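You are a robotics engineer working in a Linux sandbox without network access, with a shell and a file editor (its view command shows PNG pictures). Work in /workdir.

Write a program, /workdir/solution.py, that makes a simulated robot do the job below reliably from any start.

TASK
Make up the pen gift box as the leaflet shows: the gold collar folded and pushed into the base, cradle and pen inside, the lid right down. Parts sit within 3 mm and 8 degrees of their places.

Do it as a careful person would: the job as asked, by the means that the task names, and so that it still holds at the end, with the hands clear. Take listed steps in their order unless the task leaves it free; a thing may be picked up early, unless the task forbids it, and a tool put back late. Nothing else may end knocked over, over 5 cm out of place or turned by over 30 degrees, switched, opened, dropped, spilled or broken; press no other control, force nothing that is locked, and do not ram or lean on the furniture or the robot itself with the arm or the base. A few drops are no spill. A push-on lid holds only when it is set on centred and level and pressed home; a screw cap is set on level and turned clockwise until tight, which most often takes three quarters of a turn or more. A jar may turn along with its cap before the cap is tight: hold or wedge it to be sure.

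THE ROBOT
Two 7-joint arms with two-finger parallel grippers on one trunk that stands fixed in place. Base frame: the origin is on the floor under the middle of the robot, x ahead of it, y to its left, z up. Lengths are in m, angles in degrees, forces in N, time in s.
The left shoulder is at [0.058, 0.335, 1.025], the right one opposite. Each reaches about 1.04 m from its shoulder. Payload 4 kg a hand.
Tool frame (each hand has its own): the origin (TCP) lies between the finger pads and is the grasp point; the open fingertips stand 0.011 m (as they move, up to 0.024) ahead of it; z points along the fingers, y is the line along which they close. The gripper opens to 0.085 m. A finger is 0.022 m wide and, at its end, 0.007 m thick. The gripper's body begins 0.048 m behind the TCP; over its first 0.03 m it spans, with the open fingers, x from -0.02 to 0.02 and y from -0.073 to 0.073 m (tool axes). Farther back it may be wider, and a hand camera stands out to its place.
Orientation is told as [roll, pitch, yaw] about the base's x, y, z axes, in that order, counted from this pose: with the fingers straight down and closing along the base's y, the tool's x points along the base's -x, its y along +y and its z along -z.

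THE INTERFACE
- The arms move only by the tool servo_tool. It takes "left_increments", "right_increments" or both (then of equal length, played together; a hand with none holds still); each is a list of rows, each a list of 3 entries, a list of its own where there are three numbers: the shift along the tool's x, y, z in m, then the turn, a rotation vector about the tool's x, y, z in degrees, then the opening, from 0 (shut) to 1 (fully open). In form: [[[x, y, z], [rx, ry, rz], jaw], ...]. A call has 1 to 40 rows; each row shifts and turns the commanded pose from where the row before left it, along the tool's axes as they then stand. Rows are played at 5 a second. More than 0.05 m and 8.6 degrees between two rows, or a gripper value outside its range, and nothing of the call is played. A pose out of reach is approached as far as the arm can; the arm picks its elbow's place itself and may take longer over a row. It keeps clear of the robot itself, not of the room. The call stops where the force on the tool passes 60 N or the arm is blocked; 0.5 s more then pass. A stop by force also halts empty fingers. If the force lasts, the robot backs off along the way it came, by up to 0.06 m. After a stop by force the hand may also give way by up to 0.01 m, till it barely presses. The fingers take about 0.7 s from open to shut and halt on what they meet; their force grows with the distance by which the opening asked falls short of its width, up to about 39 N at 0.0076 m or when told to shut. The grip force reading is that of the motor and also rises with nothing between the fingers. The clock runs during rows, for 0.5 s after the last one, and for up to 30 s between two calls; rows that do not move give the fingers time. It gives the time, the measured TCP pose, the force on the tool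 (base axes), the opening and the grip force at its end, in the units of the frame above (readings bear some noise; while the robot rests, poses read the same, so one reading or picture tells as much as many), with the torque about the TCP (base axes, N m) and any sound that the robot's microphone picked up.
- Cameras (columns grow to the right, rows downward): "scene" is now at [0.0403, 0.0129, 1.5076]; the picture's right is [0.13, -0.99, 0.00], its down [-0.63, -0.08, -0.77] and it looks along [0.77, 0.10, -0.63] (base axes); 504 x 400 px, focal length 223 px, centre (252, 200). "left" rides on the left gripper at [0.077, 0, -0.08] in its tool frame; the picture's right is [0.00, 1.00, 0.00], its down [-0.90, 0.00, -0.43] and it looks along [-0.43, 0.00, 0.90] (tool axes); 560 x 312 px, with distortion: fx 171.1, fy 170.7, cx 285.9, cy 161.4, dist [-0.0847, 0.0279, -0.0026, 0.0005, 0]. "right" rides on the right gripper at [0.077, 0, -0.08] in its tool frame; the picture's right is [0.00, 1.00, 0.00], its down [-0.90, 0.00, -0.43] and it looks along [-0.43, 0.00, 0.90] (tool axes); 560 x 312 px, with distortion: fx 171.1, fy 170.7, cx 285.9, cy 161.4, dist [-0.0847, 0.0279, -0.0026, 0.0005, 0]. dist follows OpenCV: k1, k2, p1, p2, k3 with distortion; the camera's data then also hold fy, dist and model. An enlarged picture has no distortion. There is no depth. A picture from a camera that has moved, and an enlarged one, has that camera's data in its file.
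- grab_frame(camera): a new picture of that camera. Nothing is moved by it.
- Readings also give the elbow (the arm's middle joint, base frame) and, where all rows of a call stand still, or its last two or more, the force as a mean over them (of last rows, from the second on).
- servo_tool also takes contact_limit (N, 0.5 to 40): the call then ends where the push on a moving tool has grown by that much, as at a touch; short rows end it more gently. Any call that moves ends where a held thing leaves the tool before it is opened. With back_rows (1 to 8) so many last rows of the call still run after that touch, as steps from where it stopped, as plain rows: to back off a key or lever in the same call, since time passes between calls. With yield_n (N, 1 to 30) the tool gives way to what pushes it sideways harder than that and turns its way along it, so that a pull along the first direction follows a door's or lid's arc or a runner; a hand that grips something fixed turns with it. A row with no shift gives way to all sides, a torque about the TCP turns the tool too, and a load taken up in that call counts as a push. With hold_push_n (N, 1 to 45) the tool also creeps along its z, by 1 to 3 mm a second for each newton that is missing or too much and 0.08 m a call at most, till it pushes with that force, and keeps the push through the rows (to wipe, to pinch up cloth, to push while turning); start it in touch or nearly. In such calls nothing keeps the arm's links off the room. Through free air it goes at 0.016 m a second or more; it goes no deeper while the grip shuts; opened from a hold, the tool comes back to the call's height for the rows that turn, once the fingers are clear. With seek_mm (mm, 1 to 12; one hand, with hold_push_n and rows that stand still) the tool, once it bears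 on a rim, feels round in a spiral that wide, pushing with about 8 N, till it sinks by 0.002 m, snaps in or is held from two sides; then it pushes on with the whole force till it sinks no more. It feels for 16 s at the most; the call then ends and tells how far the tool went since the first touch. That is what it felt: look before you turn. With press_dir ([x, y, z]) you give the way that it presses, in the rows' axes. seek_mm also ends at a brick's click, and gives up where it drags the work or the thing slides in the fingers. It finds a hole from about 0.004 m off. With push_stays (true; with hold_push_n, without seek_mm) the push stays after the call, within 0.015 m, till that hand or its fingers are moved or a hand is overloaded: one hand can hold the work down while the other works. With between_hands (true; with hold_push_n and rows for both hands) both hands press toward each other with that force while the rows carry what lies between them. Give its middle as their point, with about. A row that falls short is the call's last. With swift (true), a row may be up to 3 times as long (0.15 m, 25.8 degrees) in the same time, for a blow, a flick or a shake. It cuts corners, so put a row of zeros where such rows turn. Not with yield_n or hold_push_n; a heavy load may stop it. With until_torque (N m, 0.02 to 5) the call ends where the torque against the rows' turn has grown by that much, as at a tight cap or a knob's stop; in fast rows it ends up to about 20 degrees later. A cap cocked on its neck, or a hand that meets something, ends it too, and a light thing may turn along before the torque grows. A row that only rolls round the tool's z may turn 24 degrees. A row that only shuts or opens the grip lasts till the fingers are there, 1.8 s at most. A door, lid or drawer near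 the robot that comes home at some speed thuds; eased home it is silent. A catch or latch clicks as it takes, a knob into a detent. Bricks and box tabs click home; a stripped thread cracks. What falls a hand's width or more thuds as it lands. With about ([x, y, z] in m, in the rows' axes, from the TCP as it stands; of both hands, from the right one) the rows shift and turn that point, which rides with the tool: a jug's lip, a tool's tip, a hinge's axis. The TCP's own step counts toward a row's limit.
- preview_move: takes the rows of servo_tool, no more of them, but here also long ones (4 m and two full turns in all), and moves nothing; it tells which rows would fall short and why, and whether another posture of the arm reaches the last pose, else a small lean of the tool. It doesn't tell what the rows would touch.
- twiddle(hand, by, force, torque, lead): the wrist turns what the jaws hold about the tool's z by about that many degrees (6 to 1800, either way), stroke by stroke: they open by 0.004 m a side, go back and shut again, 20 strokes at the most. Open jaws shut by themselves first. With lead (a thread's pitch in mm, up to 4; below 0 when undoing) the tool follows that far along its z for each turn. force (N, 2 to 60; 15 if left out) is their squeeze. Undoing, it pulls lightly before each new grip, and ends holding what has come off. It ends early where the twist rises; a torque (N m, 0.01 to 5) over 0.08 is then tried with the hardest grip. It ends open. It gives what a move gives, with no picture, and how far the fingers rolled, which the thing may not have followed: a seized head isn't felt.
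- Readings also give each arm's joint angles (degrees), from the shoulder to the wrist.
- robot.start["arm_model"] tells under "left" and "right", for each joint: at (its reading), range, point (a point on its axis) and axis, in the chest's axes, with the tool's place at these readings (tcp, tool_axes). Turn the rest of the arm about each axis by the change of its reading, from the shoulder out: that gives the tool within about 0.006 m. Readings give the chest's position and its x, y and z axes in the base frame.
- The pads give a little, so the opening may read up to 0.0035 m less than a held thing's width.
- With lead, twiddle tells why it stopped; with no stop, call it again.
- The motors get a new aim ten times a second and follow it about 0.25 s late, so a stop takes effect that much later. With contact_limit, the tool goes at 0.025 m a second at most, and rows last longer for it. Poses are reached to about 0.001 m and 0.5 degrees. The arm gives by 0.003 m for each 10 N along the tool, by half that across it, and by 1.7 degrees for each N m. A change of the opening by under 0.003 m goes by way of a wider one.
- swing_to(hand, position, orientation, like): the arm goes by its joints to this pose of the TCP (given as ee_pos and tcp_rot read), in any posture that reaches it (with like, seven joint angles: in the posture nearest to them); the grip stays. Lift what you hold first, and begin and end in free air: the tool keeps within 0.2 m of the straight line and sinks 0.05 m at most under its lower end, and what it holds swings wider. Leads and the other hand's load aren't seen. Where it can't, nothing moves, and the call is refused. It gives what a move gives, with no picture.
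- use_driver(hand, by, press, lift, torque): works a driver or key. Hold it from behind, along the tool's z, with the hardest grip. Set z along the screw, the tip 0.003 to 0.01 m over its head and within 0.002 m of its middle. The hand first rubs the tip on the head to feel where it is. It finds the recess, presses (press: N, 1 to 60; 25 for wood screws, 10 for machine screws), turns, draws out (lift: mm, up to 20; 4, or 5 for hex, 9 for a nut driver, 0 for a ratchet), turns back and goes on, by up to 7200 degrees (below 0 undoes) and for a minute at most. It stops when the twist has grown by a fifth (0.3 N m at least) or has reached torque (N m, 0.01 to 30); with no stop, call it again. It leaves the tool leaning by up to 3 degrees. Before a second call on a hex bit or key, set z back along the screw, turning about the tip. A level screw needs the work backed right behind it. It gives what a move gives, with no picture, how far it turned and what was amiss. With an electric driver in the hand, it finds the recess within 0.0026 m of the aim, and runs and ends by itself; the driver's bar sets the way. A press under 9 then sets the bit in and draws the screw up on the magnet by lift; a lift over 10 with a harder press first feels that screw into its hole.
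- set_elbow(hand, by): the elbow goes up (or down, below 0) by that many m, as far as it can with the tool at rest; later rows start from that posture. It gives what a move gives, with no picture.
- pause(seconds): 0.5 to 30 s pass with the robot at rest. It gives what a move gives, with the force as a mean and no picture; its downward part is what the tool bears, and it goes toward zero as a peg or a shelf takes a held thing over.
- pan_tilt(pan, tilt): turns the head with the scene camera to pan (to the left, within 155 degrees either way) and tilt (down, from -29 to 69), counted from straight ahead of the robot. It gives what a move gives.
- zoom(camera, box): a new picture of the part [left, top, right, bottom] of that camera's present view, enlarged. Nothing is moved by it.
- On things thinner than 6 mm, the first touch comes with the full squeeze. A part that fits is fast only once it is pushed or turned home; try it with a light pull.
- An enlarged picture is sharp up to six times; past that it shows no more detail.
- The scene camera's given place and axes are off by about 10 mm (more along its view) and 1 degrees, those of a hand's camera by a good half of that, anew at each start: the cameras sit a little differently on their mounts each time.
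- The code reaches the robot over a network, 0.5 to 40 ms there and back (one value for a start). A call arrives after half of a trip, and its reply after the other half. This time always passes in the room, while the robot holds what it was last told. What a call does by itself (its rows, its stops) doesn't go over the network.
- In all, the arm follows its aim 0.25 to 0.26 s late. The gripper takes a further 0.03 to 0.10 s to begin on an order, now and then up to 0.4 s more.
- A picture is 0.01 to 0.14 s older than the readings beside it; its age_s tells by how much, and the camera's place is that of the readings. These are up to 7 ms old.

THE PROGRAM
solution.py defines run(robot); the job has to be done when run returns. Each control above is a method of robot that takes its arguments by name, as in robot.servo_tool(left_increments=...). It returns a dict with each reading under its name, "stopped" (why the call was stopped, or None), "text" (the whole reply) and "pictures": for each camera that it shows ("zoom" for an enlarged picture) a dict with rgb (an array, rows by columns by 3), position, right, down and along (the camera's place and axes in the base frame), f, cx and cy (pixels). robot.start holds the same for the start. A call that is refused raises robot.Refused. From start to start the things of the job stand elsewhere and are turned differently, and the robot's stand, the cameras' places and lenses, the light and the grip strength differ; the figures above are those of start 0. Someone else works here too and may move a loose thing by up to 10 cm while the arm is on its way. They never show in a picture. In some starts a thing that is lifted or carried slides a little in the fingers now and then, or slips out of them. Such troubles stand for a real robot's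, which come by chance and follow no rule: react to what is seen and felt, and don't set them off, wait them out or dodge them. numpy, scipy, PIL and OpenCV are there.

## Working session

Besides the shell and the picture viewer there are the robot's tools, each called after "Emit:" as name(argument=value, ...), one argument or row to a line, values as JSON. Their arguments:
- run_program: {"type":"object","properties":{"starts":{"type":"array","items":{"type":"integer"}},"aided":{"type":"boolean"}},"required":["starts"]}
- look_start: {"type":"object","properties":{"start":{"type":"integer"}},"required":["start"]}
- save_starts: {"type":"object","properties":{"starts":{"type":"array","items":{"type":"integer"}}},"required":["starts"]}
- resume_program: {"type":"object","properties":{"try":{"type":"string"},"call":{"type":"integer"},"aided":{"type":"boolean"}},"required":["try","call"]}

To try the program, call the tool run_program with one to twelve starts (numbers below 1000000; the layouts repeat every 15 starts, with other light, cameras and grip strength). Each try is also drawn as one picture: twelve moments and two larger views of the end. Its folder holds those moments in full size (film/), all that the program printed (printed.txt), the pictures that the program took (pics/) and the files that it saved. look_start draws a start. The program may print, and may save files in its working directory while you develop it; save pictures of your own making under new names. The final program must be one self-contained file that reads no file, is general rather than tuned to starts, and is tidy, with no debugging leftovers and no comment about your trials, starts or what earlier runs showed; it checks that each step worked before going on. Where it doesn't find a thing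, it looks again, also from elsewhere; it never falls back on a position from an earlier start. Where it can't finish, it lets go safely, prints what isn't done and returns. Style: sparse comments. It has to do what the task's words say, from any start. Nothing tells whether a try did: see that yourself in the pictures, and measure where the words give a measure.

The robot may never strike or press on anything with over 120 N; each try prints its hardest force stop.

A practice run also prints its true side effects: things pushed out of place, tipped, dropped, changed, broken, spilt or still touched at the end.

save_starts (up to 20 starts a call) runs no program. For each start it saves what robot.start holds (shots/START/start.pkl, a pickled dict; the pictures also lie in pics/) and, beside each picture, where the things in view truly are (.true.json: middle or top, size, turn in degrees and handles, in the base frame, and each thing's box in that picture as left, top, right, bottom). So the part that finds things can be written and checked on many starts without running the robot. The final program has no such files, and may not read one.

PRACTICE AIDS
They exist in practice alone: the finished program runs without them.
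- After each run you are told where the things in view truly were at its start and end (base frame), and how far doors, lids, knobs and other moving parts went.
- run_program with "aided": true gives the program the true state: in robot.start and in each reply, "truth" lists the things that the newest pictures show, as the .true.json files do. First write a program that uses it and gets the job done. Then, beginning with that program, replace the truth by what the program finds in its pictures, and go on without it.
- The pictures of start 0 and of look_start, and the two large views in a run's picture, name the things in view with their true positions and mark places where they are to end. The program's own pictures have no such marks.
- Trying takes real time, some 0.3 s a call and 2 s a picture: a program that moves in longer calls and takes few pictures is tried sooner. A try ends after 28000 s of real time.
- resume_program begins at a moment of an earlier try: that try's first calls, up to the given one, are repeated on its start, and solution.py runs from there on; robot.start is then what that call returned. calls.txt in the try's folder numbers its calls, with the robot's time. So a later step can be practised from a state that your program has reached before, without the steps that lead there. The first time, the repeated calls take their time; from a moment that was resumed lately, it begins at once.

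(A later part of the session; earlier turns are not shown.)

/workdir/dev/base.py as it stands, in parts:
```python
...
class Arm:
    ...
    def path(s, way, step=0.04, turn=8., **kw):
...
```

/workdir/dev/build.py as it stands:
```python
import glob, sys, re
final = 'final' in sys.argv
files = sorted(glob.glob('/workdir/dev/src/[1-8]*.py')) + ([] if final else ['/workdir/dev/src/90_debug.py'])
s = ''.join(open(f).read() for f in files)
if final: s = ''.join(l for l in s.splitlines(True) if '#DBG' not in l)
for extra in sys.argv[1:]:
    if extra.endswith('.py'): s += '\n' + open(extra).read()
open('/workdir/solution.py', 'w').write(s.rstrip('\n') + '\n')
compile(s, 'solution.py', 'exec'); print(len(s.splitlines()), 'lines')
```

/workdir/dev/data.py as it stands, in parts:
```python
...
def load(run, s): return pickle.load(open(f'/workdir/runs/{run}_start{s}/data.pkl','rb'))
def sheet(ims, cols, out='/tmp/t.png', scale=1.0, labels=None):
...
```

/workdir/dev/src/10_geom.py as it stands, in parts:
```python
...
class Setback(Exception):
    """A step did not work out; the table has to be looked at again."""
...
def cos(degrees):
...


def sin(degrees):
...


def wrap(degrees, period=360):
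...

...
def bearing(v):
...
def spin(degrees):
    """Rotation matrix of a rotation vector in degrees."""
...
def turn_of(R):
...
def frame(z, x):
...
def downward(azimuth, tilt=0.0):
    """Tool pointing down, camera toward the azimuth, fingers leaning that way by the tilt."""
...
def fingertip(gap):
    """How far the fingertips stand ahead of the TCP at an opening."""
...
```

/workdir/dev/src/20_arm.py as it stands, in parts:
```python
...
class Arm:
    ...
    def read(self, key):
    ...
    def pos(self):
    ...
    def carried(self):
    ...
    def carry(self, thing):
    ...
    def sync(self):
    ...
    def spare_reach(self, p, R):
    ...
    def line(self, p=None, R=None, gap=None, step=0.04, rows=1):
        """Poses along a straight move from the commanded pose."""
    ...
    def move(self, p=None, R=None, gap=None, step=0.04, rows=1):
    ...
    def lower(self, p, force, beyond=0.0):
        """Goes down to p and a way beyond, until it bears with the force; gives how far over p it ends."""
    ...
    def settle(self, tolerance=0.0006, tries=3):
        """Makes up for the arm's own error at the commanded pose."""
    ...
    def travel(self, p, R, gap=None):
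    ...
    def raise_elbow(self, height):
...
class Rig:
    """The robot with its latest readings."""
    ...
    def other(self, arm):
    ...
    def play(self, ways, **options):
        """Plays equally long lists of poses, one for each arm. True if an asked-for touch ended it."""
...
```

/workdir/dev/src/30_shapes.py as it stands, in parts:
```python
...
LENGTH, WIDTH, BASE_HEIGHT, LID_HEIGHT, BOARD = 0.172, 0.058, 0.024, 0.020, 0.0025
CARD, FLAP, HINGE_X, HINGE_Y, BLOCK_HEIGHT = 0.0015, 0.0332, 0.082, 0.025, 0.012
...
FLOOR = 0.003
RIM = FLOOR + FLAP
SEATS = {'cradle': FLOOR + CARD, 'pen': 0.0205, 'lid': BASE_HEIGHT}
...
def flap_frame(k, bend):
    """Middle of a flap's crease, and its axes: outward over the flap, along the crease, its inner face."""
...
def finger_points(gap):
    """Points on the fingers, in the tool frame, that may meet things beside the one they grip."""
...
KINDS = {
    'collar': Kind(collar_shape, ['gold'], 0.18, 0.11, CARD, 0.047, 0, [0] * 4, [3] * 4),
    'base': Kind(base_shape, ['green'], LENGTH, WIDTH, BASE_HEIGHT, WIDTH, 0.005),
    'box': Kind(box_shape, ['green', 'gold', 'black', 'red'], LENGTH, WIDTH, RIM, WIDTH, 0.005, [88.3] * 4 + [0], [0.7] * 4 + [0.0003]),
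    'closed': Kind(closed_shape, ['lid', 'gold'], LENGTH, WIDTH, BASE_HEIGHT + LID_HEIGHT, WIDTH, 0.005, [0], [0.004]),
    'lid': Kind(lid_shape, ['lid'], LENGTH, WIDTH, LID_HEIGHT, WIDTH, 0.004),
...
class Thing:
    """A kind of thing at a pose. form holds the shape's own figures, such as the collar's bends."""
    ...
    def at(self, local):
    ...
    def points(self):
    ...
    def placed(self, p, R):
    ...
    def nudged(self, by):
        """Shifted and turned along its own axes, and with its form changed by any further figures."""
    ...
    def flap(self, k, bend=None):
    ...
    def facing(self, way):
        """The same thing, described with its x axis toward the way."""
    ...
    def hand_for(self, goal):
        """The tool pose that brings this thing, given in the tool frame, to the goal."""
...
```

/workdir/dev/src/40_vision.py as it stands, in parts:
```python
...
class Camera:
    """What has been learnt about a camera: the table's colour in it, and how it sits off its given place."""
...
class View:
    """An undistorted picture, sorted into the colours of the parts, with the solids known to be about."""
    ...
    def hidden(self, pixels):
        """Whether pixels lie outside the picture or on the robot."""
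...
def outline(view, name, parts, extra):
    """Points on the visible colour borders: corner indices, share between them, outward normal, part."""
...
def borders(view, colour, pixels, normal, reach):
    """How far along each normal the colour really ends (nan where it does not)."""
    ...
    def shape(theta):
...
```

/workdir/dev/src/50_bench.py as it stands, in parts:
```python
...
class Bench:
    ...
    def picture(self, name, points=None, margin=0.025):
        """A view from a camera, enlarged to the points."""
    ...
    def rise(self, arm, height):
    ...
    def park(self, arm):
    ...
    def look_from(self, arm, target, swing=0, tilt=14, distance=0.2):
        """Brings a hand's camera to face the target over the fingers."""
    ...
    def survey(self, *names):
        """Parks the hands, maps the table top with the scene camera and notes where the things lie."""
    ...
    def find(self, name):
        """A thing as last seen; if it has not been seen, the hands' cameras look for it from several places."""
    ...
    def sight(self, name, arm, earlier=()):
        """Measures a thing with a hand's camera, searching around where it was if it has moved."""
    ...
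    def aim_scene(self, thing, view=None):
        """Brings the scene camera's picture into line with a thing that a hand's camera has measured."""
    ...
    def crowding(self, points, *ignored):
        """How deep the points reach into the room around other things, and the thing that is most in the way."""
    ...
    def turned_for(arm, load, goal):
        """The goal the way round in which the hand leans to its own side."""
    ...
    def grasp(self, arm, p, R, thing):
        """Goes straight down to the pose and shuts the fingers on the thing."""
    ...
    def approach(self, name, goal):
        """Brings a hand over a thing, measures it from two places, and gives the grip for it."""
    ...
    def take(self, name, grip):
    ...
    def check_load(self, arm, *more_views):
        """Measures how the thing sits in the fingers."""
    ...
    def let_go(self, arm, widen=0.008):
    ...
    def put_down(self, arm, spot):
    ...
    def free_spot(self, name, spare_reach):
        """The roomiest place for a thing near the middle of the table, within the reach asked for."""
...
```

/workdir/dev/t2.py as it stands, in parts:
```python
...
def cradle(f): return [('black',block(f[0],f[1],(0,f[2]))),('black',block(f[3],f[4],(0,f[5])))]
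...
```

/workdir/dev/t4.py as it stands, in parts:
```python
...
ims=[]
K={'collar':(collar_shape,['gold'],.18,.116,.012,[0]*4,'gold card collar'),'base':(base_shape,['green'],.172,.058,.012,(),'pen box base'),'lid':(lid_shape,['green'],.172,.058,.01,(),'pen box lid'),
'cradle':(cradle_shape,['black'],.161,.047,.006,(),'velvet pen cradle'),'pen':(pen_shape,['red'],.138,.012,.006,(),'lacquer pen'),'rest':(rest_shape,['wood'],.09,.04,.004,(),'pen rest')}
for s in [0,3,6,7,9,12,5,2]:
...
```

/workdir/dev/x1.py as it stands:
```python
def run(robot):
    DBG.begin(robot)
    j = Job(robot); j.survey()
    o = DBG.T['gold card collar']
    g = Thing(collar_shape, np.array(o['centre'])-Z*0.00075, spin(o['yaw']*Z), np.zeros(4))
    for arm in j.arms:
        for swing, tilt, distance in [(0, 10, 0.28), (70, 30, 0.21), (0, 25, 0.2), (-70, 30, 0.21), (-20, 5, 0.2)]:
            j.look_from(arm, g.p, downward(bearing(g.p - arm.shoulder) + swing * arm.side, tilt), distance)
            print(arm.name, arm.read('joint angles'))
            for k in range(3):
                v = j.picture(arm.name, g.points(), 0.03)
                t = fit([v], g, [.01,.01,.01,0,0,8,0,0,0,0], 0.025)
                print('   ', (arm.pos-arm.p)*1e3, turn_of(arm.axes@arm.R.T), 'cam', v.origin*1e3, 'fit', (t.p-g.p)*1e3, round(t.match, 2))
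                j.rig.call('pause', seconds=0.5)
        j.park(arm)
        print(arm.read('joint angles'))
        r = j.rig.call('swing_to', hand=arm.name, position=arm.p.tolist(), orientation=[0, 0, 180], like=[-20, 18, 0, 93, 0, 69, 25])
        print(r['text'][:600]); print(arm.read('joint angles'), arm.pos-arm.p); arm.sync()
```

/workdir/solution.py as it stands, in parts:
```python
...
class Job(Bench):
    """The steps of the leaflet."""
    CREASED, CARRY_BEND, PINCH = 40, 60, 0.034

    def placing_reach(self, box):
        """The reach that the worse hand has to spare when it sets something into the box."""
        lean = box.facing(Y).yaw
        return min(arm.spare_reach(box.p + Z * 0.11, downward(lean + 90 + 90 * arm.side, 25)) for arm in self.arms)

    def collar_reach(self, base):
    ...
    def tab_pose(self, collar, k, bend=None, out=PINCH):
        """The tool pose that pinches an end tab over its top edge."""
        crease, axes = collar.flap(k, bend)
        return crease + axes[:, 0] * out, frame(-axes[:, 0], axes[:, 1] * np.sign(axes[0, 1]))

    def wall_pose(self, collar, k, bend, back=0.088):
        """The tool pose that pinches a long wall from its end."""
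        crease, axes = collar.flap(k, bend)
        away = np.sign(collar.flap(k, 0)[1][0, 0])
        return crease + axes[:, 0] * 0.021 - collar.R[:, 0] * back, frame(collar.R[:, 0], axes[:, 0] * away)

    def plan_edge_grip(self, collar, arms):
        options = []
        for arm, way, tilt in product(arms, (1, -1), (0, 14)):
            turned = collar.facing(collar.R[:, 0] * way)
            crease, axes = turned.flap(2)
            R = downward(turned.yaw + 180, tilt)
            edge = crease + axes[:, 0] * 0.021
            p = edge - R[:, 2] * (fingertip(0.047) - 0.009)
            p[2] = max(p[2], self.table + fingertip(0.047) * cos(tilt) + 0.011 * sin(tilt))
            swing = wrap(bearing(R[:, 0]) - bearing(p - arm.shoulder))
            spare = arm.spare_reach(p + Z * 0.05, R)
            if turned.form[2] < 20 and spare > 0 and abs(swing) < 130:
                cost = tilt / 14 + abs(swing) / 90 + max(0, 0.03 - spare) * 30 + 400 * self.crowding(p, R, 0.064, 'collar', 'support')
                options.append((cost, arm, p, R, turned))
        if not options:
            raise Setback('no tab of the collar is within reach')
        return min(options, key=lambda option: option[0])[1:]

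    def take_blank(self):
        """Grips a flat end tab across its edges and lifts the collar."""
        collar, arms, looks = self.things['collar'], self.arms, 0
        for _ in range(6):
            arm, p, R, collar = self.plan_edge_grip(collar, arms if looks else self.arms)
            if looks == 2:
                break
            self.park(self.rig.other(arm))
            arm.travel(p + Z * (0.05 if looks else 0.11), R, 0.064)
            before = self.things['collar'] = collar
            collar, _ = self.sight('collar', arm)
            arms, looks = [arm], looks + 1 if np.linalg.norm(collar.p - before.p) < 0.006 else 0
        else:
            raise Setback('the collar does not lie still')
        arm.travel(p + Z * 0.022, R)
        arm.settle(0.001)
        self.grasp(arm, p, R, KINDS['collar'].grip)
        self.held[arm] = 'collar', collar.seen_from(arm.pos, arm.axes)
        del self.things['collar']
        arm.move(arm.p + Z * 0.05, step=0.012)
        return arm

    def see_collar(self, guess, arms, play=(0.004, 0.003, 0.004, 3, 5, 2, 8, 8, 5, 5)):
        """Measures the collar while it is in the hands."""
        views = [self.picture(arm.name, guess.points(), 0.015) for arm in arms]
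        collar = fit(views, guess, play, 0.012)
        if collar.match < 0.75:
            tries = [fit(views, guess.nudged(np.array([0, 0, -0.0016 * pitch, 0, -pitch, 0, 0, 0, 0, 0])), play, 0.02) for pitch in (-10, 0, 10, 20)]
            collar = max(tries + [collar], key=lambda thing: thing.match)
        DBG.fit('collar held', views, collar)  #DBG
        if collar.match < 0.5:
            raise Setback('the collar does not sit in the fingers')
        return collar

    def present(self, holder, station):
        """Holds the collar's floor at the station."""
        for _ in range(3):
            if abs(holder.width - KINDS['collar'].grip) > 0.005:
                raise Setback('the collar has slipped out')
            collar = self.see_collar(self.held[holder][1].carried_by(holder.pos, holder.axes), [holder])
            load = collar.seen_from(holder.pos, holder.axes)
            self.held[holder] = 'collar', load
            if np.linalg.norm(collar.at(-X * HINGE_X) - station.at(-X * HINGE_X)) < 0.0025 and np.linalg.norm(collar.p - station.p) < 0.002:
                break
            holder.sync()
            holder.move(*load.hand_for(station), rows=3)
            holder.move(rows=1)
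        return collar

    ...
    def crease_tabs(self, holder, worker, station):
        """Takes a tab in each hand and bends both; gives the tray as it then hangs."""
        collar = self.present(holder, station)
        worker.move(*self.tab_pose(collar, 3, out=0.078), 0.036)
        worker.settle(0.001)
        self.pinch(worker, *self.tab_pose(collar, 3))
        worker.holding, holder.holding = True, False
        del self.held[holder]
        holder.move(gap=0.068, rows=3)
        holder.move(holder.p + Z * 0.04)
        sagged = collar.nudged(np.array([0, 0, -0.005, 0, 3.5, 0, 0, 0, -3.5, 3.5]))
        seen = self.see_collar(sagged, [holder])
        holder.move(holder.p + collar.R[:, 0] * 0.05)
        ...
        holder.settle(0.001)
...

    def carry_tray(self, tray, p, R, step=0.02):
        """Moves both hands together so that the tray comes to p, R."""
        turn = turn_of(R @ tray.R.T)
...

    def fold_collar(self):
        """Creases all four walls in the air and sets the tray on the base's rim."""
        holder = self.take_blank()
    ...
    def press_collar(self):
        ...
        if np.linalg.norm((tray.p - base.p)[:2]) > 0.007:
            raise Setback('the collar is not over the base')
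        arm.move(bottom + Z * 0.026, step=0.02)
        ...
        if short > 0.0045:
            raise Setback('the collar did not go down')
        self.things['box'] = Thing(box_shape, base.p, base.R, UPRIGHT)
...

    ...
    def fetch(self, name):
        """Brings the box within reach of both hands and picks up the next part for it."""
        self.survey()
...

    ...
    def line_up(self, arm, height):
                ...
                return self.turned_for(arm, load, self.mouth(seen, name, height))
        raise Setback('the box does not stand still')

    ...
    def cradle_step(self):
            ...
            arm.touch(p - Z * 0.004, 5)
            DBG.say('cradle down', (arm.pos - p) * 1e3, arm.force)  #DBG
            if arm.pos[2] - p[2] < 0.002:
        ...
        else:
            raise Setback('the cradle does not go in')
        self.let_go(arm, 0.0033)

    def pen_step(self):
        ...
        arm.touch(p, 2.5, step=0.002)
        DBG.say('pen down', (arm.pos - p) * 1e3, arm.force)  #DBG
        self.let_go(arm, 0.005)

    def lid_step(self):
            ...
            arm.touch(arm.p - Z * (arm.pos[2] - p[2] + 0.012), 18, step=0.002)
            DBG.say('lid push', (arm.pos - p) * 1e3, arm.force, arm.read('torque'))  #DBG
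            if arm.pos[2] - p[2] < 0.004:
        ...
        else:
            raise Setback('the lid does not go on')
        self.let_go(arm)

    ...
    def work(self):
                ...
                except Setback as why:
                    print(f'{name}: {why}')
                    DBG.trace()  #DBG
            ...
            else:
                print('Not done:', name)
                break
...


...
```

```bash
cd /workdir; cat > dev/src/60_job.py <<'E'
class Job(Bench):
    """The steps of the leaflet."""
    CREASED, CARRY_BEND, PINCH = 40, 60, 0.034

    def placing_reach(self, box):
        """The reach that the worse hand has to spare when it sets something into the box."""
        lean = box.facing(Y).yaw
        return min(arm.spare_reach(box.p + Z * 0.11, downward(lean + 90 + 90 * arm.side, 25)) for arm in self.arms)

    def collar_reach(self, base):
        tray = Thing('collar', base.p + Z * 0.07, base.facing(Y).R, [self.CARRY_BEND] * 4)
        spare = [arm.spare_reach(*self.tab_pose(tray, k)) for arm, k in zip(self.arms, (2, 3))]
        return min(*spare, max(arm.spare_reach(base.p + Z * 0.06, downward(tray.yaw - 90, 12)) for arm in self.arms))

    def handy(self, name, spot):
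        """The reach to spare at a new place for a thing: what is needed, and what is wished for."""
        placing = self.placing_reach(spot)
        if name == 'base':
            return self.collar_reach(spot) - 0.005, placing - 0.015
        return (placing - 0.01, placing - 0.03) if name == 'box' else (placing + 0.1, 0)

    def shift(self, name):
        """Moves a thing to a free place within easy reach."""
        spot = self.free_spot(name, lambda spot: self.handy(name, spot))
        arm = self.take(name, self.approach(name, spot))
        self.put_down(arm, spot)
        if name == 'box':
            self.measure_box(arm)
        else:
            self.look_from(arm, spot.p)
            self.sight(name, arm)
        self.park(arm)

    def tab_pose(self, collar, k, bend=None, out=PINCH):
        """The tool pose that pinches an end tab over its top edge."""
        crease, axes = collar.flap(k, bend)
        return crease + axes[:, 0] * out, frame(-axes[:, 0], axes[:, 1] * np.sign(axes[0, 1]))

    def wall_pose(self, collar, k, bend, back=0.088):
        """The tool pose that pinches a long wall from its end."""
        crease, axes = collar.flap(k, bend)
        away = np.sign(collar.flap(k, 0)[1][0, 0])
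        return crease + axes[:, 0] * 0.021 - collar.R[:, 0] * back, frame(collar.R[:, 0], axes[:, 0] * away)

    def plan_edge_grip(self, collar, arms):
        options = []
        for arm, way, tilt in product(arms, (1, -1), (0, 14)):
            turned = collar.facing(collar.R[:, 0] * way)
            crease, axes = turned.flap(2)
            R = downward(turned.yaw + 180, tilt)
            edge = crease + axes[:, 0] * 0.021
            p = edge - R[:, 2] * (fingertip(0.047) - 0.009)
            p[2] = max(p[2], self.table + fingertip(0.047) * cos(tilt) + 0.011 * sin(tilt))
            swing = wrap(bearing(R[:, 0]) - bearing(p - arm.shoulder))
            spare = arm.spare_reach(p + Z * 0.05, R)
            if turned.form[2] < 20 and spare > 0 and abs(swing) < 130:
                depth, _ = self.crowding(p + finger_points(0.064) @ R.T, 'collar', 'support')
                options.append((tilt / 14 + abs(swing) / 90 + max(0, 0.03 - spare) * 30 + 1200 * depth, arm, p, R, turned))
        if not options:
            raise Setback('no tab of the collar is within reach')
        return min(options, key=lambda option: option[0])[1:]

    def take_blank(self):
        """Grips a flat end tab across its edges and lifts the collar."""
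        collar, arms, looks = self.things['collar'], self.arms, 0
        for _ in range(6):
            arm, p, R, collar = self.plan_edge_grip(collar, arms if looks else self.arms)
            if looks == 2:
                break
            self.park(self.rig.other(arm))
            arm.travel(p + Z * (0.05 if looks else 0.11), R, 0.064)
            before = self.things['collar'] = collar
            collar, _ = self.sight('collar', arm)
            arms, looks = [arm], looks + 1 if np.linalg.norm(collar.p - before.p) < 0.006 else 0
        else:
            raise Setback('the collar does not lie still')
        arm.travel(p + Z * 0.022, R)
        self.grasp(arm, p, R, collar)
        arm.move(arm.p + Z * 0.05, step=0.012)
        return arm

    def see_collar(self, guess, arms, play=(0.004, 0.003, 0.004, 3, 5, 2, 8, 8, 5, 5)):
        """Measures the collar while it is in the hands."""
        views = [self.picture(arm.name, guess.points(), 0.015) for arm in arms]
        collar = fit(views, guess, play, 0.012)
        if collar.match < 0.75:
            tries = [fit(views, guess.nudged([0, 0, -0.0016 * pitch, 0, -pitch]), play, 0.02) for pitch in (-10, 0, 10, 20)]
            collar = max(tries + [collar], key=lambda thing: thing.match)
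        DBG.fit('held', views, collar)  #DBG
        if collar.match < 0.5:
            raise Setback('the collar does not sit in the fingers')
        return collar

    def present(self, holder, station):
        """Holds the collar's floor at the station."""
        for _ in range(3):
            if abs(holder.width - KINDS['collar'].grip) > 0.005:
                raise Setback('the collar has slipped out')
            collar = self.see_collar(holder.carried, [holder])
            holder.carry(collar)
            if np.linalg.norm(collar.at(-X * HINGE_X) - station.at(-X * HINGE_X)) < 0.0025 and np.linalg.norm(collar.p - station.p) < 0.002:
                break
            holder.sync()
            holder.move(*holder.load.hand_for(station), rows=3)
            holder.move(rows=1)
        return collar

    def pinch(self, arm, p, R):
        arm.settle(0.001)
        arm.move(p, R, step=0.015)
        arm.move(gap=0.0, rows=5)
        arm.move(rows=2)
        DBG.say('pinch', arm.name, arm.width, arm.force, self.rig.other(arm).force)  #DBG
        if not 0.0006 < arm.width < 0.004:
            raise Setback('the fingers missed the card')

    def crease_wall(self, holder, worker, collar, k):
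        start = collar.form[k]
        worker.move(*self.wall_pose(collar, k, start, 0.135), 0.032)
        self.pinch(worker, *self.wall_pose(collar, k, start))
        bends = [*np.linspace(start, 112, 19)[1:], *np.linspace(112, 60, 8)[1:]]
        self.rig.play({worker: [(*self.wall_pose(collar, k, bend), 0.0) for bend in bends]})
        worker.move(gap=0.017, rows=3)
        worker.move(worker.p - collar.R[:, 0] * 0.06)
        holder.load.form[k] = 55

    def crease_tabs(self, holder, worker, collar):
        """Takes a tab in each hand and bends both; gives the tray as it then hangs."""
        worker.move(*self.tab_pose(collar, 3, out=0.078), 0.036)
        self.pinch(worker, *self.tab_pose(collar, 3))
        worker.carry(collar)
        holder.load = None
        holder.move(gap=0.068, rows=3)
        holder.move(holder.p + Z * 0.04)
        seen = self.see_collar(collar.nudged([0, 0, -0.005, 0, 3.5, 0, 0, 0, -3.5, 3.5]), [holder])
        holder.move(holder.p + collar.R[:, 0] * 0.05)
        holder.travel(*self.tab_pose(seen, 2, out=0.09), 0.036)
        holder.raise_elbow(self.table + 0.4)
        self.pinch(holder, *self.tab_pose(seen, 2))
        holder.carry(seen)
        holder.move(*self.tab_pose(collar, 2, seen.form[2]), rows=3)
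        turns = [(seen.form[2], collar.form[3]), (55, 115), (115, 55), (self.CARRY_BEND, self.CARRY_BEND)]
        bends = np.vstack([np.linspace(a, b, int(np.abs(np.subtract(a, b)).max() / 5) + 2)[1:] for a, b in zip(turns, turns[1:])])
        self.rig.play({arm: [(*self.tab_pose(collar, k, bend), 0.0) for bend in bends[:, k - 2]] for arm, k in ((holder, 2), (worker, 3))})
        DBG.say('swept', holder.force, worker.force)  #DBG
        return Thing('collar', collar.p, collar.R, [*collar.form[:2], self.CARRY_BEND, self.CARRY_BEND])

    def carry_tray(self, tray, p, R, step=0.02):
        """Moves both hands together so that the tray comes to p, R."""
        turn = turn_of(R @ tray.R.T)
        n = int(max(np.linalg.norm(p - tray.p) / step, np.linalg.norm(turn) / 4)) + 1
        shares = [*np.arange(1, n + 1) / n, 1.0]
        for arm in self.arms:
            arm.carry(tray)
        self.rig.play({arm: [(tray.p + (p - tray.p) * t + spin(turn * t) @ (arm.p - tray.p), spin(turn * t) @ arm.R, arm.gap) for t in shares]
                       for arm in self.arms})
        return tray.placed(p, R)

    def fold_collar(self):
        """Creases all four walls in the air and sets the tray on the base's rim."""
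        holder = self.take_blank()
        worker = self.rig.other(holder)
        station = Thing('collar', [0.6, 0, self.table + 0.144], spin(90 * holder.side * Z))
        holder.travel(*holder.load.hand_for(station))
        p, R = self.wall_pose(station, 0, 0, 0.17)
        worker.travel(p + Z * 0.04, R, 0.032)
        collar = self.present(holder, station)
        for k in sorted((0, 1), key=lambda k: station.flap(k, 0)[0][0]):
            for _ in range(3):
                if collar.form[k] < self.CREASED:
                    self.crease_wall(holder, worker, collar, k)
                    collar = self.present(holder, station)
        tray = self.crease_tabs(holder, worker, collar)
        for _ in range(4):
            base = self.things['base'].facing(tray.R[:, 0])
            tray = self.carry_tray(tray, base.p + Z * 0.085, base.R)
            tray = self.see_collar(tray, self.arms, (0.003, 0.003, 0.003, 2, 2, 2, 6, 6, 3, 3))
            seen = self.sight('base', holder)[0].facing(tray.R[:, 0])
            if np.linalg.norm(seen.p - base.p) < 0.01:
                break
        tray = self.carry_tray(tray, seen.p + Z * (BASE_HEIGHT + 0.01), seen.R)
        self.things['collar'] = self.carry_tray(tray, seen.p + Z * BASE_HEIGHT, seen.R, 0.004)
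        for arm in self.arms:
            arm.load = None
        self.rig.play({arm: arm.line(gap=0.017, rows=4) for arm in self.arms})
        self.rig.play({arm: arm.line(arm.p - arm.R[:, 2] * 0.05, rows=4) for arm in self.arms})

    def presser(self, thing, height, gap):
        """A hand, brought over the thing, and its pose with both fingertips on the long axis at that height."""
        options = [(arm, downward(thing.facing(Y).yaw - 90, tilt)) for tilt in (0, 6, 12) for arm in sorted(self.arms, key=lambda arm: -arm.side * thing.p[1])]
        arm, R = next((option for option in options if option[0].spare_reach(thing.p + Z * 0.07, option[1]) > 0), options[-2])
        self.park(self.rig.other(arm))
        p = thing.p + Z * (height + 0.011 * abs(R[2, 0])) - R[:, 2] * fingertip(gap)
        self.rise(arm, 0.1)
        arm.travel(np.r_[p[:2], self.table + 0.12], R, gap)
        return arm, p, R

    def press_collar(self):
        base = self.things['base']
        arm, bottom, R = self.presser(base, FLOOR + CARD, 0.076)
        tray = self.see_collar(self.things['collar'], [arm], (0.004, 0.004, 0.002, 4, 2, 3, 6, 6, 6, 6))
        if np.linalg.norm((tray.p - base.p)[:2]) > 0.007:
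            raise Setback('the collar is not over the base')
        arm.move(bottom + Z * 0.026, step=0.02)
        arm.settle(0.001)
        short = arm.lower(bottom, 18, 0.016)
        DBG.say('pressed', short, arm.force, arm.width, (arm.pos-bottom)*1e3, DBG.where('base'))  #DBG
        arm.move(np.r_[bottom[:2], arm.pos[2] + 0.012], step=0.006)
        self.rise(arm, 0.12)
        if short > 0.003:
            raise Setback('the collar did not go down')
        del self.things['base'], self.things['collar']
        self.things['box'] = Thing('box', base.p, base.R)
        self.measure_box(arm)

    def collar_step(self):
        self.survey('collar', 'base', 'lid', 'cradle', 'pen', 'rest')
        self.find('collar')
        base = self.find('base')
        if self.collar_reach(base) < 0.005 or abs(wrap(base.yaw - 90, 180)) > 32:
            self.shift('base')
        self.fold_collar()
        self.press_collar()

    def seated(self, name):
        box = self.things['box']
        return Thing(name, box.at(Z * SEATS[name]), box.R)

    def measure_box(self, arm):
        """Measures the box and what is in it from two places."""
        views = []
        for _ in range(6):
            before = self.things['box']
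            self.things.update({name: self.seated(name) for name in self.packed})
            self.look_from(arm, before.p + Z * 0.02, 0, 30 if views else 2)
            box, view = self.sight('box', arm, views)
            views = views + [view] if np.linalg.norm(box.p - before.p) < (0.004 if views else 0.012) else []
            if len(views) == 2:
                break
        else:
            raise Setback('the box does not stand still')
        for name in self.packed:
            self.things[name] = fit(views, self.seated(name), [0.003, 0.001, 0.002, 0, 1.5, 1], 0.005)
            DBG.fit('packed', views, self.things[name])  #DBG
        self.aim_scene(box)

    def box_stands(self, view):
        """Whether the scene camera shows the box where it was measured."""
        box = self.things['box']
        seen = fit([view], box, [0.008, 0.008, 0, 0, 0, 4], 0.008)
        DBG.fit('stands', [view], seen)  #DBG
        DBG.say('stands', (seen.p - box.p) * 1e3, wrap(seen.yaw - box.yaw, 180))  #DBG
        return seen.match > 0.45 and np.abs(seen.points() - box.points()).max() < 0.0022

    def goal_for(self, name):
        """The place of a part: under the middle of the collar's top edges, or for the pen in its cradle."""
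        box, goal = self.things['box'], self.seated(name)
        if name == 'pen':
            shift = (self.things['cradle'].p - box.p) @ box.R * [0.5, 0.5, 0]
        else:
            edges = [crease + axes[:, 0] * FLAP for crease, axes in (flap_frame(k, box.form[k]) for k in range(4))]
            shift = [(edges[2][0] + edges[3][0]) / 2, (edges[0][1] + edges[1][1]) / 2]
        return goal.nudged(shift)

    def fetch(self, name):
        """Brings the box within reach of both hands and picks up the next part for it."""
        self.survey(*[other for other in ('lid', 'cradle', 'pen', 'rest') if other not in self.packed])
        if 'box' not in self.things or not self.box_stands(self.overview):
            self.survey('box', *self.packed)
            box = self.find('box')
            self.measure_box(min(self.arms, key=lambda arm: np.linalg.norm(box.p - arm.shoulder)))
        if self.placing_reach(self.things['box']) < 0.005:
            self.shift('box')
        grip = self.approach(name, self.goal_for(name))
        if grip.blocker in ('box', *SEATS):
            self.shift(grip.blocker)
            grip = self.approach(name, self.goal_for(name))
        return self.take(name, grip)

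    def hover(self, arm):
        """Holds the load just over its place, and gives the tool pose at that place."""
        name, height = arm.load.name, self.CARRY
        for _ in range(7):
            goal = self.turned_for(arm, arm.load, self.goal_for(name))
            p, R = arm.load.hand_for(goal)
            arm.travel(p + Z * (height - SEATS[name]), R)
            view = self.picture('scene', np.r_[self.things['box'].points(), arm.carried.points()], 0.02)
            if not self.box_stands(view):
                arm.travel(arm.p + Y * arm.side * 0.24 + Z * 0.02, R)
                self.measure_box(self.rig.other(arm))
                self.park(self.rig.other(arm))
                height = self.CARRY
                continue
            self.check_load(arm, view)
            before, (p, R) = (p, R), arm.load.hand_for(goal)
            if np.linalg.norm(p - before[0]) < 0.002 and np.linalg.norm(turn_of(R @ before[1].T)) < 1.5 and height < self.CARRY:
                break
            height = RIM + 0.012
        else:
            raise Setback(f'the {name} does not come to rest over the box')
        arm.move(p + Z * (RIM + 0.004 - SEATS[name]), R, rows=2)
        arm.settle(0.0005, 4)
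        return p, R

    def cradle_step(self):
        arm = self.fetch('cradle')
        for _ in range(4):
            p, R = self.hover(arm)
            short = arm.lower(p, 6, 0.008)
            DBG.say('cradle down', (arm.pos - p) * 1e3, arm.force)  #DBG
            if short < 0.005:
                break
            arm.move(p + Z * self.CARRY, step=0.015)
        else:
            raise Setback('the cradle does not go in')
        self.let_go(arm, 0.0033)
        self.packed.append('cradle')
        self.measure_box(arm)

    def pen_step(self):
        arm = self.fetch('pen')
        p, R = self.hover(arm)
        arm.move(p + Z * 0.008, rows=3)
        arm.settle(0.0005)
        arm.lower(p, 2.5, 0.002)
        DBG.say('pen down', (arm.pos - p) * 1e3, arm.force)  #DBG
        self.let_go(arm, 0.005)
        self.packed.append('pen')
        self.measure_box(arm)

    def lid_step(self):
        arm = self.fetch('lid')
        for _ in range(4):
            p, R = self.hover(arm)
            short = arm.lower(p, 14, 0.012)
            DBG.say('lid push', (arm.pos - p) * 1e3, arm.force, arm.read('torque'))  #DBG
            if short < 0.004:
                break
            arm.move(p + Z * 0.04, step=0.01)
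        else:
            raise Setback('the lid does not go on')
        self.let_go(arm)

    def recover(self):
        for arm in self.arms:
            arm.sync()
            if arm.load and arm.width > 0.004:
                arm.lower(arm.p - Z * 0.2, 3)
            if arm.p[2] < self.table + 0.2:
                self.let_go(arm)

    def work(self):
        steps = [('cameras', self.calibrate), ('collar', self.collar_step), ('cradle', self.cradle_step), ('pen', self.pen_step), ('lid', self.lid_step)]
        for name, step in steps:
            for _ in range(2):
                try:
                    DBG.step(name)  #DBG
                    step()
                    DBG.say('DONE', name, DBG.where('base', 'collar', 'cradle', 'pen', 'lid'))  #DBG
                    break
                except Setback as why:
                    print(f'{name}: {why}')
                    DBG.trace()  #DBG
                    self.recover()
            else:
                print('Not done:', name)
                break
        for arm in self.arms:
            self.park(arm)


def run(robot):
    DBG.begin(robot)  #DBG
    Job(robot).work()
    DBG.end()  #DBG
E
cat > dev/src/90_debug.py <<'E'


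import pickle, traceback, os, time
np.set_printoptions(precision=2, suppress=True, linewidth=200)
class DBG:
    T = {}; n = 0; now = {}; calls = 0; rig = None; inhand = {}
    NAMES = {'base': 'pen box base', 'box': 'pen box base', 'closed': 'pen box base', 'collar': 'gold card collar', 'cradle': 'velvet pen cradle', 'pen': 'lacquer pen', 'lid': 'pen box lid', 'rest': 'pen rest'}
    @classmethod
    def begin(c, robot):
        c.T = {}; c.n = 0; c.calls = 0; c.inhand = {}; c.rig = None
        c.note(robot.start)
        plain = getattr(Rig, 'plain', Rig.call); Rig.plain = plain
        def call(rig, tool, **kw):
            r = plain(rig, tool, **kw); c.calls += 1; c.rig = rig
            c.note(r)
            if 'left_joint angles' in r and tool != 'zoom':
                with open('joints.txt', 'a') as f: f.write('%d %s L %s %s R %s %s\n' % (c.calls, c.stack().ljust(40), np.round(r['left_joint angles']).astype(int), np.round(np.array(r['left_ee_pos'])*1e3), np.round(r['right_joint angles']).astype(int), np.round(np.array(r['right_ee_pos'])*1e3)))
            if r['stopped'] and 'as much as was asked' not in r['stopped']: c.say('STOP', r['stopped'][:150], c.stack())
            for k in r:
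                if 'sound' in k or 'heard' in k or 'microph' in k or ('out of reach' in k and tool != 'set_elbow'): c.say('NOTE', k, str(r[k])[:150], c.stack())
            return r
        Rig.call = call
    @staticmethod
    def stack(): return '>'.join([f.name for f in traceback.extract_stack() if f.name not in ('call', 'play', 'run', 'work', '<module>', 'stack', 'note')][-4:])
    @classmethod
    def note(c, r):
        if 'clock' in r: c.now = r
        rig = c.rig
        held = {c.NAMES[a.load.name]: a for a in (rig.arms if rig else ()) if a.load}
        c.inhand = {k: v for k, v in c.inhand.items() if k in held and v[0] is held[k]}
        for o in r.get('truth') or []:
            name, old = o['name'], c.T.get(o['name'])
            if name in held:
                a = held[name]; rel = (np.array(o['centre'])-a.pos) @ a.axes*1e3
                if name in c.inhand and np.abs(rel-c.inhand[name][1]).max() > 2.5 and 'crease' not in c.stack():
                    c.say('SLIDE', name, c.inhand[name][1].round(1), '->', rel.round(1), 'tilt', o.get('tilt'), 'z', o['centre'][2], 'w', a.width, c.stack())
                c.inhand[name] = a, rel
            elif old and rig and 'wall' not in name and not ('pen box base' in held and name != 'pen box lid' and np.linalg.norm(np.subtract(o['centre'], held['pen box base'].pos)) < 0.06):
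                d = np.linalg.norm(np.subtract(o['centre'], old['centre']))
                near = min(np.linalg.norm(a.pos-old['centre']) for a in rig.arms)
                if d > 0.006 and 'press_collar' not in c.stack(): c.say('MOVED', name, old['centre'], old.get('yaw'), '->', o['centre'], o.get('yaw'), 'tilt', o.get('tilt'), 'hand %.2f' % near, c.stack())
            c.T[name] = o
    @classmethod
    def say(c, *a):
        with open('log.txt', 'a') as f: print('[%d %.0fs]' % (c.calls, c.now.get('clock', 0)), *[round(float(x), 4) if isinstance(x, float) else x for x in a], file=f)
    @classmethod
    def where(c, *names):
        return ' '.join('%s%s y%s t%s' % (n, o['centre'], o.get('yaw'), o.get('tilt')) for n in names for o in [c.T.get(c.NAMES[n])] if o)
    @classmethod
    def step(c, name): c.say('=====', name)
    @classmethod
    def trace(c):
        import sys
        c.say('SETBACK', sys.exc_info()[1], 'at', ' > '.join('%s:%d' % (f.name, f.lineno) for f in traceback.extract_tb(sys.exc_info()[2])))
    @classmethod
    def fit(c, tag, views, thing):
        key = thing.name; o = c.T.get(c.NAMES.get(key)); txt = ''
        scene = views[-1].camera.name == 'scene'
        if o:
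            h = 0.00075 if key == 'collar' else o['size'][2]/2
            e = (thing.at([0, 0, h])-o['centre'])*1e3
            txt = 'err %s yaw %.1f' % (e.round(1), wrap(thing.yaw-o['yaw'], 180))
            if key == 'collar': txt += ' walls %s' % {k.split()[3][0]: round(v['now']) for k, v in c.T.items() if 'wall' in k}
            if tag == 'held' and key != 'pen': txt += ' t%s' % o.get('tilt')
            if scene and np.hypot(*e[:2]) > 25 and thing.match < 0.4: return
        elif scene and thing.match < 0.3: return
        c.n += 1
        c.say('#%d' % c.n, key, tag, views[-1].camera.name, (thing.p*1e3).round(1), 'tilt', np.degrees(thing.R[2, :2]).round(1), np.r_[thing.form[:4]*(1e3 if key == 'closed' else 1), thing.form[4:]*1e3].round(1) if len(thing.form) else '', 'm', np.array(thing.matches) if thing.match else 0, txt)
        pack = lambda t: (t.name, t.p, t.R, t.form)
        with open('fits.pkl', 'ab') as f: pickle.dump(dict(n=c.n, tag=tag, truth=dict(c.T), thing=pack(thing), guess=pack(thing.dbg[3]), play=thing.dbg[4], reach=thing.dbg[5],
            views=[dict(cam=(v.camera.name, v.camera.white, v.camera.offset.copy()), about=[tuple(s) for s in v.about], png=cv2.imencode('.png', v.rgb.astype(np.uint8))[1],
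                        pic=dict(position=v.origin, right=v.axes[:, 0], down=v.axes[:, 1], along=v.axes[:, 2], f=v.f, cx=v.centre[0]+0.5, cy=v.centre[1]+0.5)) for v in views]), f)
    @classmethod
    def end(c):
        c.say('end', 'cpu', time.process_time())
E
cat > dev/lib.py <<'E'
import glob, pickle, numpy as np
from dev.data import *
for f in sorted(glob.glob('/workdir/dev/src/[1-8]*.py')): exec(compile(open(f).read(), f, 'exec'))
class DBG:
    say = fit = step = trace = staticmethod(lambda *a, **k: None)
NAMES = {'base': 'pen box base', 'box': 'pen box base', 'closed': 'pen box base', 'collar': 'gold card collar', 'cradle': 'velvet pen cradle', 'pen': 'lacquer pen', 'lid': 'pen box lid', 'rest': 'pen rest'}
np.set_printoptions(precision=2, suppress=True, linewidth=200)
def fits(run):
    with open(glob.glob(f'/workdir/runs/{run}/fits.pkl')[0], 'rb') as f:
        while True:
            try: yield pickle.load(f)
            except EOFError: return
def views_of(f):
    views = []
    for v in f['views']:
        c = Camera(v['cam'][0]); c.white, c.offset = v['cam'][1:]
        views.append(View(c, dict(v['pic'], rgb=cv2.imdecode(v['png'], 1)), [Solid(*s) for s in v['about']]))
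    return views
def replay(run, n):
    f = next(x for x in fits(run) if x['n'] == n)
    return views_of(f), Thing(*f['thing']), f
def err(thing, f):
    o = f['truth'][NAMES[thing.name]]; h = 0.00075 if thing.name == 'collar' else o['size'][2]/2
    return np.r_[(thing.at([0, 0, h])-o['centre'])*1e3, wrap(thing.yaw-o['yaw'], 180)]
def draw(view, things=(), scale=1.5, occl=True):
    im = cv2.resize(view.rgb.astype(np.uint8), None, fx=scale, fy=scale, interpolation=cv2.INTER_CUBIC)
    def P(uv): return tuple(int(x) for x in ((np.array(uv)+0.5)*scale-0.5)*16)
    if occl:
        g = np.stack(np.meshgrid(np.arange(0, view.size[0], 2.), np.arange(0, view.size[1], 2.)), -1)
        m = cv2.resize(view.hidden(g).astype(np.uint8), im.shape[1::-1], interpolation=cv2.INTER_NEAREST)
        cv2.drawContours(im, cv2.findContours(m, cv2.RETR_LIST, cv2.CHAIN_APPROX_SIMPLE)[0], -1, (0, 120, 255), 1)
    for t in things:
        parts = t.parts()
        for r in outline(view, t.name, parts, 0.0):
            g = borders(view, parts[int(r[5])][0], r[None, 6:], r[None, 3:5], 3)[0]
            cv2.circle(im, P(r[6:]), 16, (0, 255, 0) if abs(g) < 0.6 else (0, 255, 255) if abs(g) < 1.3 else (255, 0, 255), -1, cv2.LINE_AA, 4)
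    return im
def maps(view, names=('black', 'green', 'gold')):
    return (np.dstack([view.maps[n] for n in names])*255).astype(np.uint8)
E
cat > dev/show.py <<'E'
import sys; sys.path.insert(0, '/workdir')
from dev.lib import *
ims, labels = [], []
for a in sys.argv[1:]:
    if ':' not in a: continue
    run, ns = a.split(':')
    for n in ns.split(','):
        views, t, f = replay(run, int(n))
        for v in views: ims.append(draw(v, [] if 'raw' in sys.argv else [t], 1.3, 'raw' not in sys.argv)); labels.append(f'{run} #{n} {t.name}')
sheet(ims, 2, labels=labels)
E
python3 dev/build.py
```

```text
1495 lines
```

Emit:
run_program(
  starts=[1,2],
  aided=true,
)

```text
start 1: the program ran to its end; ended at 333 s after 223 calls; force stops 0; side effects: none; picture: runs/022_start1/film.png
truly, at the start (base frame, m): pen box base middle [0.817, 0.106, 0.752], turned 122.0 degrees; gold card collar middle [0.658, 0.16, 0.753], turned -80.0 degrees; velvet pen cradle middle [0.771, 0.315, 0.751], turned -175.0 degrees; lacquer pen middle [0.764, -0.237, 0.746], turned -12.0 degrees; pen box lid middle [0.715, -0.032, 0.75], turned 177.0 degrees; pen rest middle [0.65, -0.2, 0.745], turned -90.0 degrees; gold card collar left wall middle [0.641, 0.258, 0.753], turned to -0.0 degrees (shut 90.0, open 0.0); gold card collar front wall middle [0.617, 0.153, 0.753], turned to -0.0 degrees (shut 90.0, open 0.0); gold card collar back wall middle [0.699, 0.168, 0.753], turned to -0.0 degrees (shut 90.0, open 0.0); gold card collar right wall middle [0.675, 0.063, 0.753], turned to -0.0 degrees (shut 90.0, open 0.0)
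truly, at the end (base frame, m): pen box base middle [0.574, -0.089, 0.752], turned 90.0 degrees; gold card collar middle [0.573, -0.089, 0.744], turned -90.0 degrees; velvet pen cradle middle [0.771, 0.315, 0.751], turned -175.0 degrees; lacquer pen middle [0.764, -0.237, 0.746], turned -12.0 degrees; pen box lid middle [0.715, -0.032, 0.75], turned 177.0 degrees; gold card collar right wall middle [0.573, -0.172, 0.76], turned to 87.5 degrees (shut 90.0, open 0.0); pen rest middle [0.65, -0.2, 0.745], turned -90.0 degrees
truly, parts that move: gold card collar left wall turns from 90 (shut) to 0 (open) degrees: -0 at the start, -3.9 to 100.3 on the way, 89.1 at the end; gold card collar front wall turns from 90 (shut) to 0 (open) degrees: -0 at the start, -0 to 89.3 on the way, 89.3 at the end; gold card collar back wall turns from 90 (shut) to 0 (open) degrees: -0 at the start, -0 to 86.5 on the way, 86.5 at the end; gold card collar right wall turns from 90 (shut) to 0 (open) degrees: -0 at the start, -4.5 to 89 on the way, 87.5 at the end
collar: the box is not where it was
collar: the collar is nowhere to be seen
Not done: collar

start 2: the program ran to its end; ended at 481 s after 350 calls; force stops 0; side effects: pb collar front is still touched; pb collar back is still touched; picture: runs/022_start2/film.png
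truly, at the start (base frame, m): pen box base middle [0.856, 0.149, 0.752], turned 171.0 degrees; gold card collar middle [0.664, 0.11, 0.753], turned -88.0 degrees; velvet pen cradle middle [0.762, 0.315, 0.751], turned -126.0 degrees; lacquer pen middle [0.657, -0.12, 0.746], turned -118.0 degrees; pen box lid middle [0.848, -0.008, 0.75], turned 45.0 degrees; gold card collar left wall middle [0.661, 0.209, 0.753], turned to -0.0 degrees (shut 90.0, open 0.0); gold card collar front wall middle [0.623, 0.109, 0.753], turned to -0.0 degrees (shut 90.0, open 0.0); gold card collar back wall middle [0.706, 0.112, 0.753], turned to -0.0 degrees (shut 90.0, open 0.0); gold card collar right wall middle [0.668, 0.012, 0.753], turned to -0.0 degrees (shut 90.0, open 0.0); pen rest middle [0.7, -0.15, 0.745], turned -90.0 degrees
truly, at the end (base frame, m): pen box base middle [0.443, 0.5, 0.975], turned -180.0 degrees; gold card collar middle [0.44, 0.5, 0.967], turned 0.0 degrees; velvet pen cradle middle [0.443, 0.5, 0.978], turned -180.0 degrees; lacquer pen middle [0.657, -0.12, 0.746], turned -118.0 degrees; pen box lid middle [0.848, -0.008, 0.75], turned 45.0 degrees; gold card collar front wall middle [0.445, 0.474, 0.982], turned to 88.7 degrees (shut 90.0, open 0.0); gold card collar back wall middle [0.445, 0.526, 0.983], turned to 87.7 degrees (shut 90.0, open 0.0); gold card collar left wall middle [0.366, 0.5, 1.006], turned to 89.7 degrees (shut 90.0, open 0.0); gold card collar right wall middle [0.525, 0.5, 0.959], turned to 86.9 degrees (shut 90.0, open 0.0)
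truly, parts that move: gold card collar left wall turns from 90 (shut) to 0 (open) degrees: -0 at the start, -4.1 to 90.4 on the way, 89.7 at the end; gold card collar front wall turns from 90 (shut) to 0 (open) degrees: -0 at the start, -0 to 89.9 on the way, 88.7 at the end; gold card collar back wall turns from 90 (shut) to 0 (open) degrees: -0 at the start, -0.8 to 88 on the way, 87.7 at the end; gold card collar right wall turns from 90 (shut) to 0 (open) degrees: -0 at the start, -3.9 to 101.3 on the way, 86.9 at the end
collar: stopped in row 6 (left hand): the held thing left the tool; the commanded pose is now the measured one
cradle: the box is not where it was
cradle: something beside the cradle is under the fingers
Not done: cradle
```

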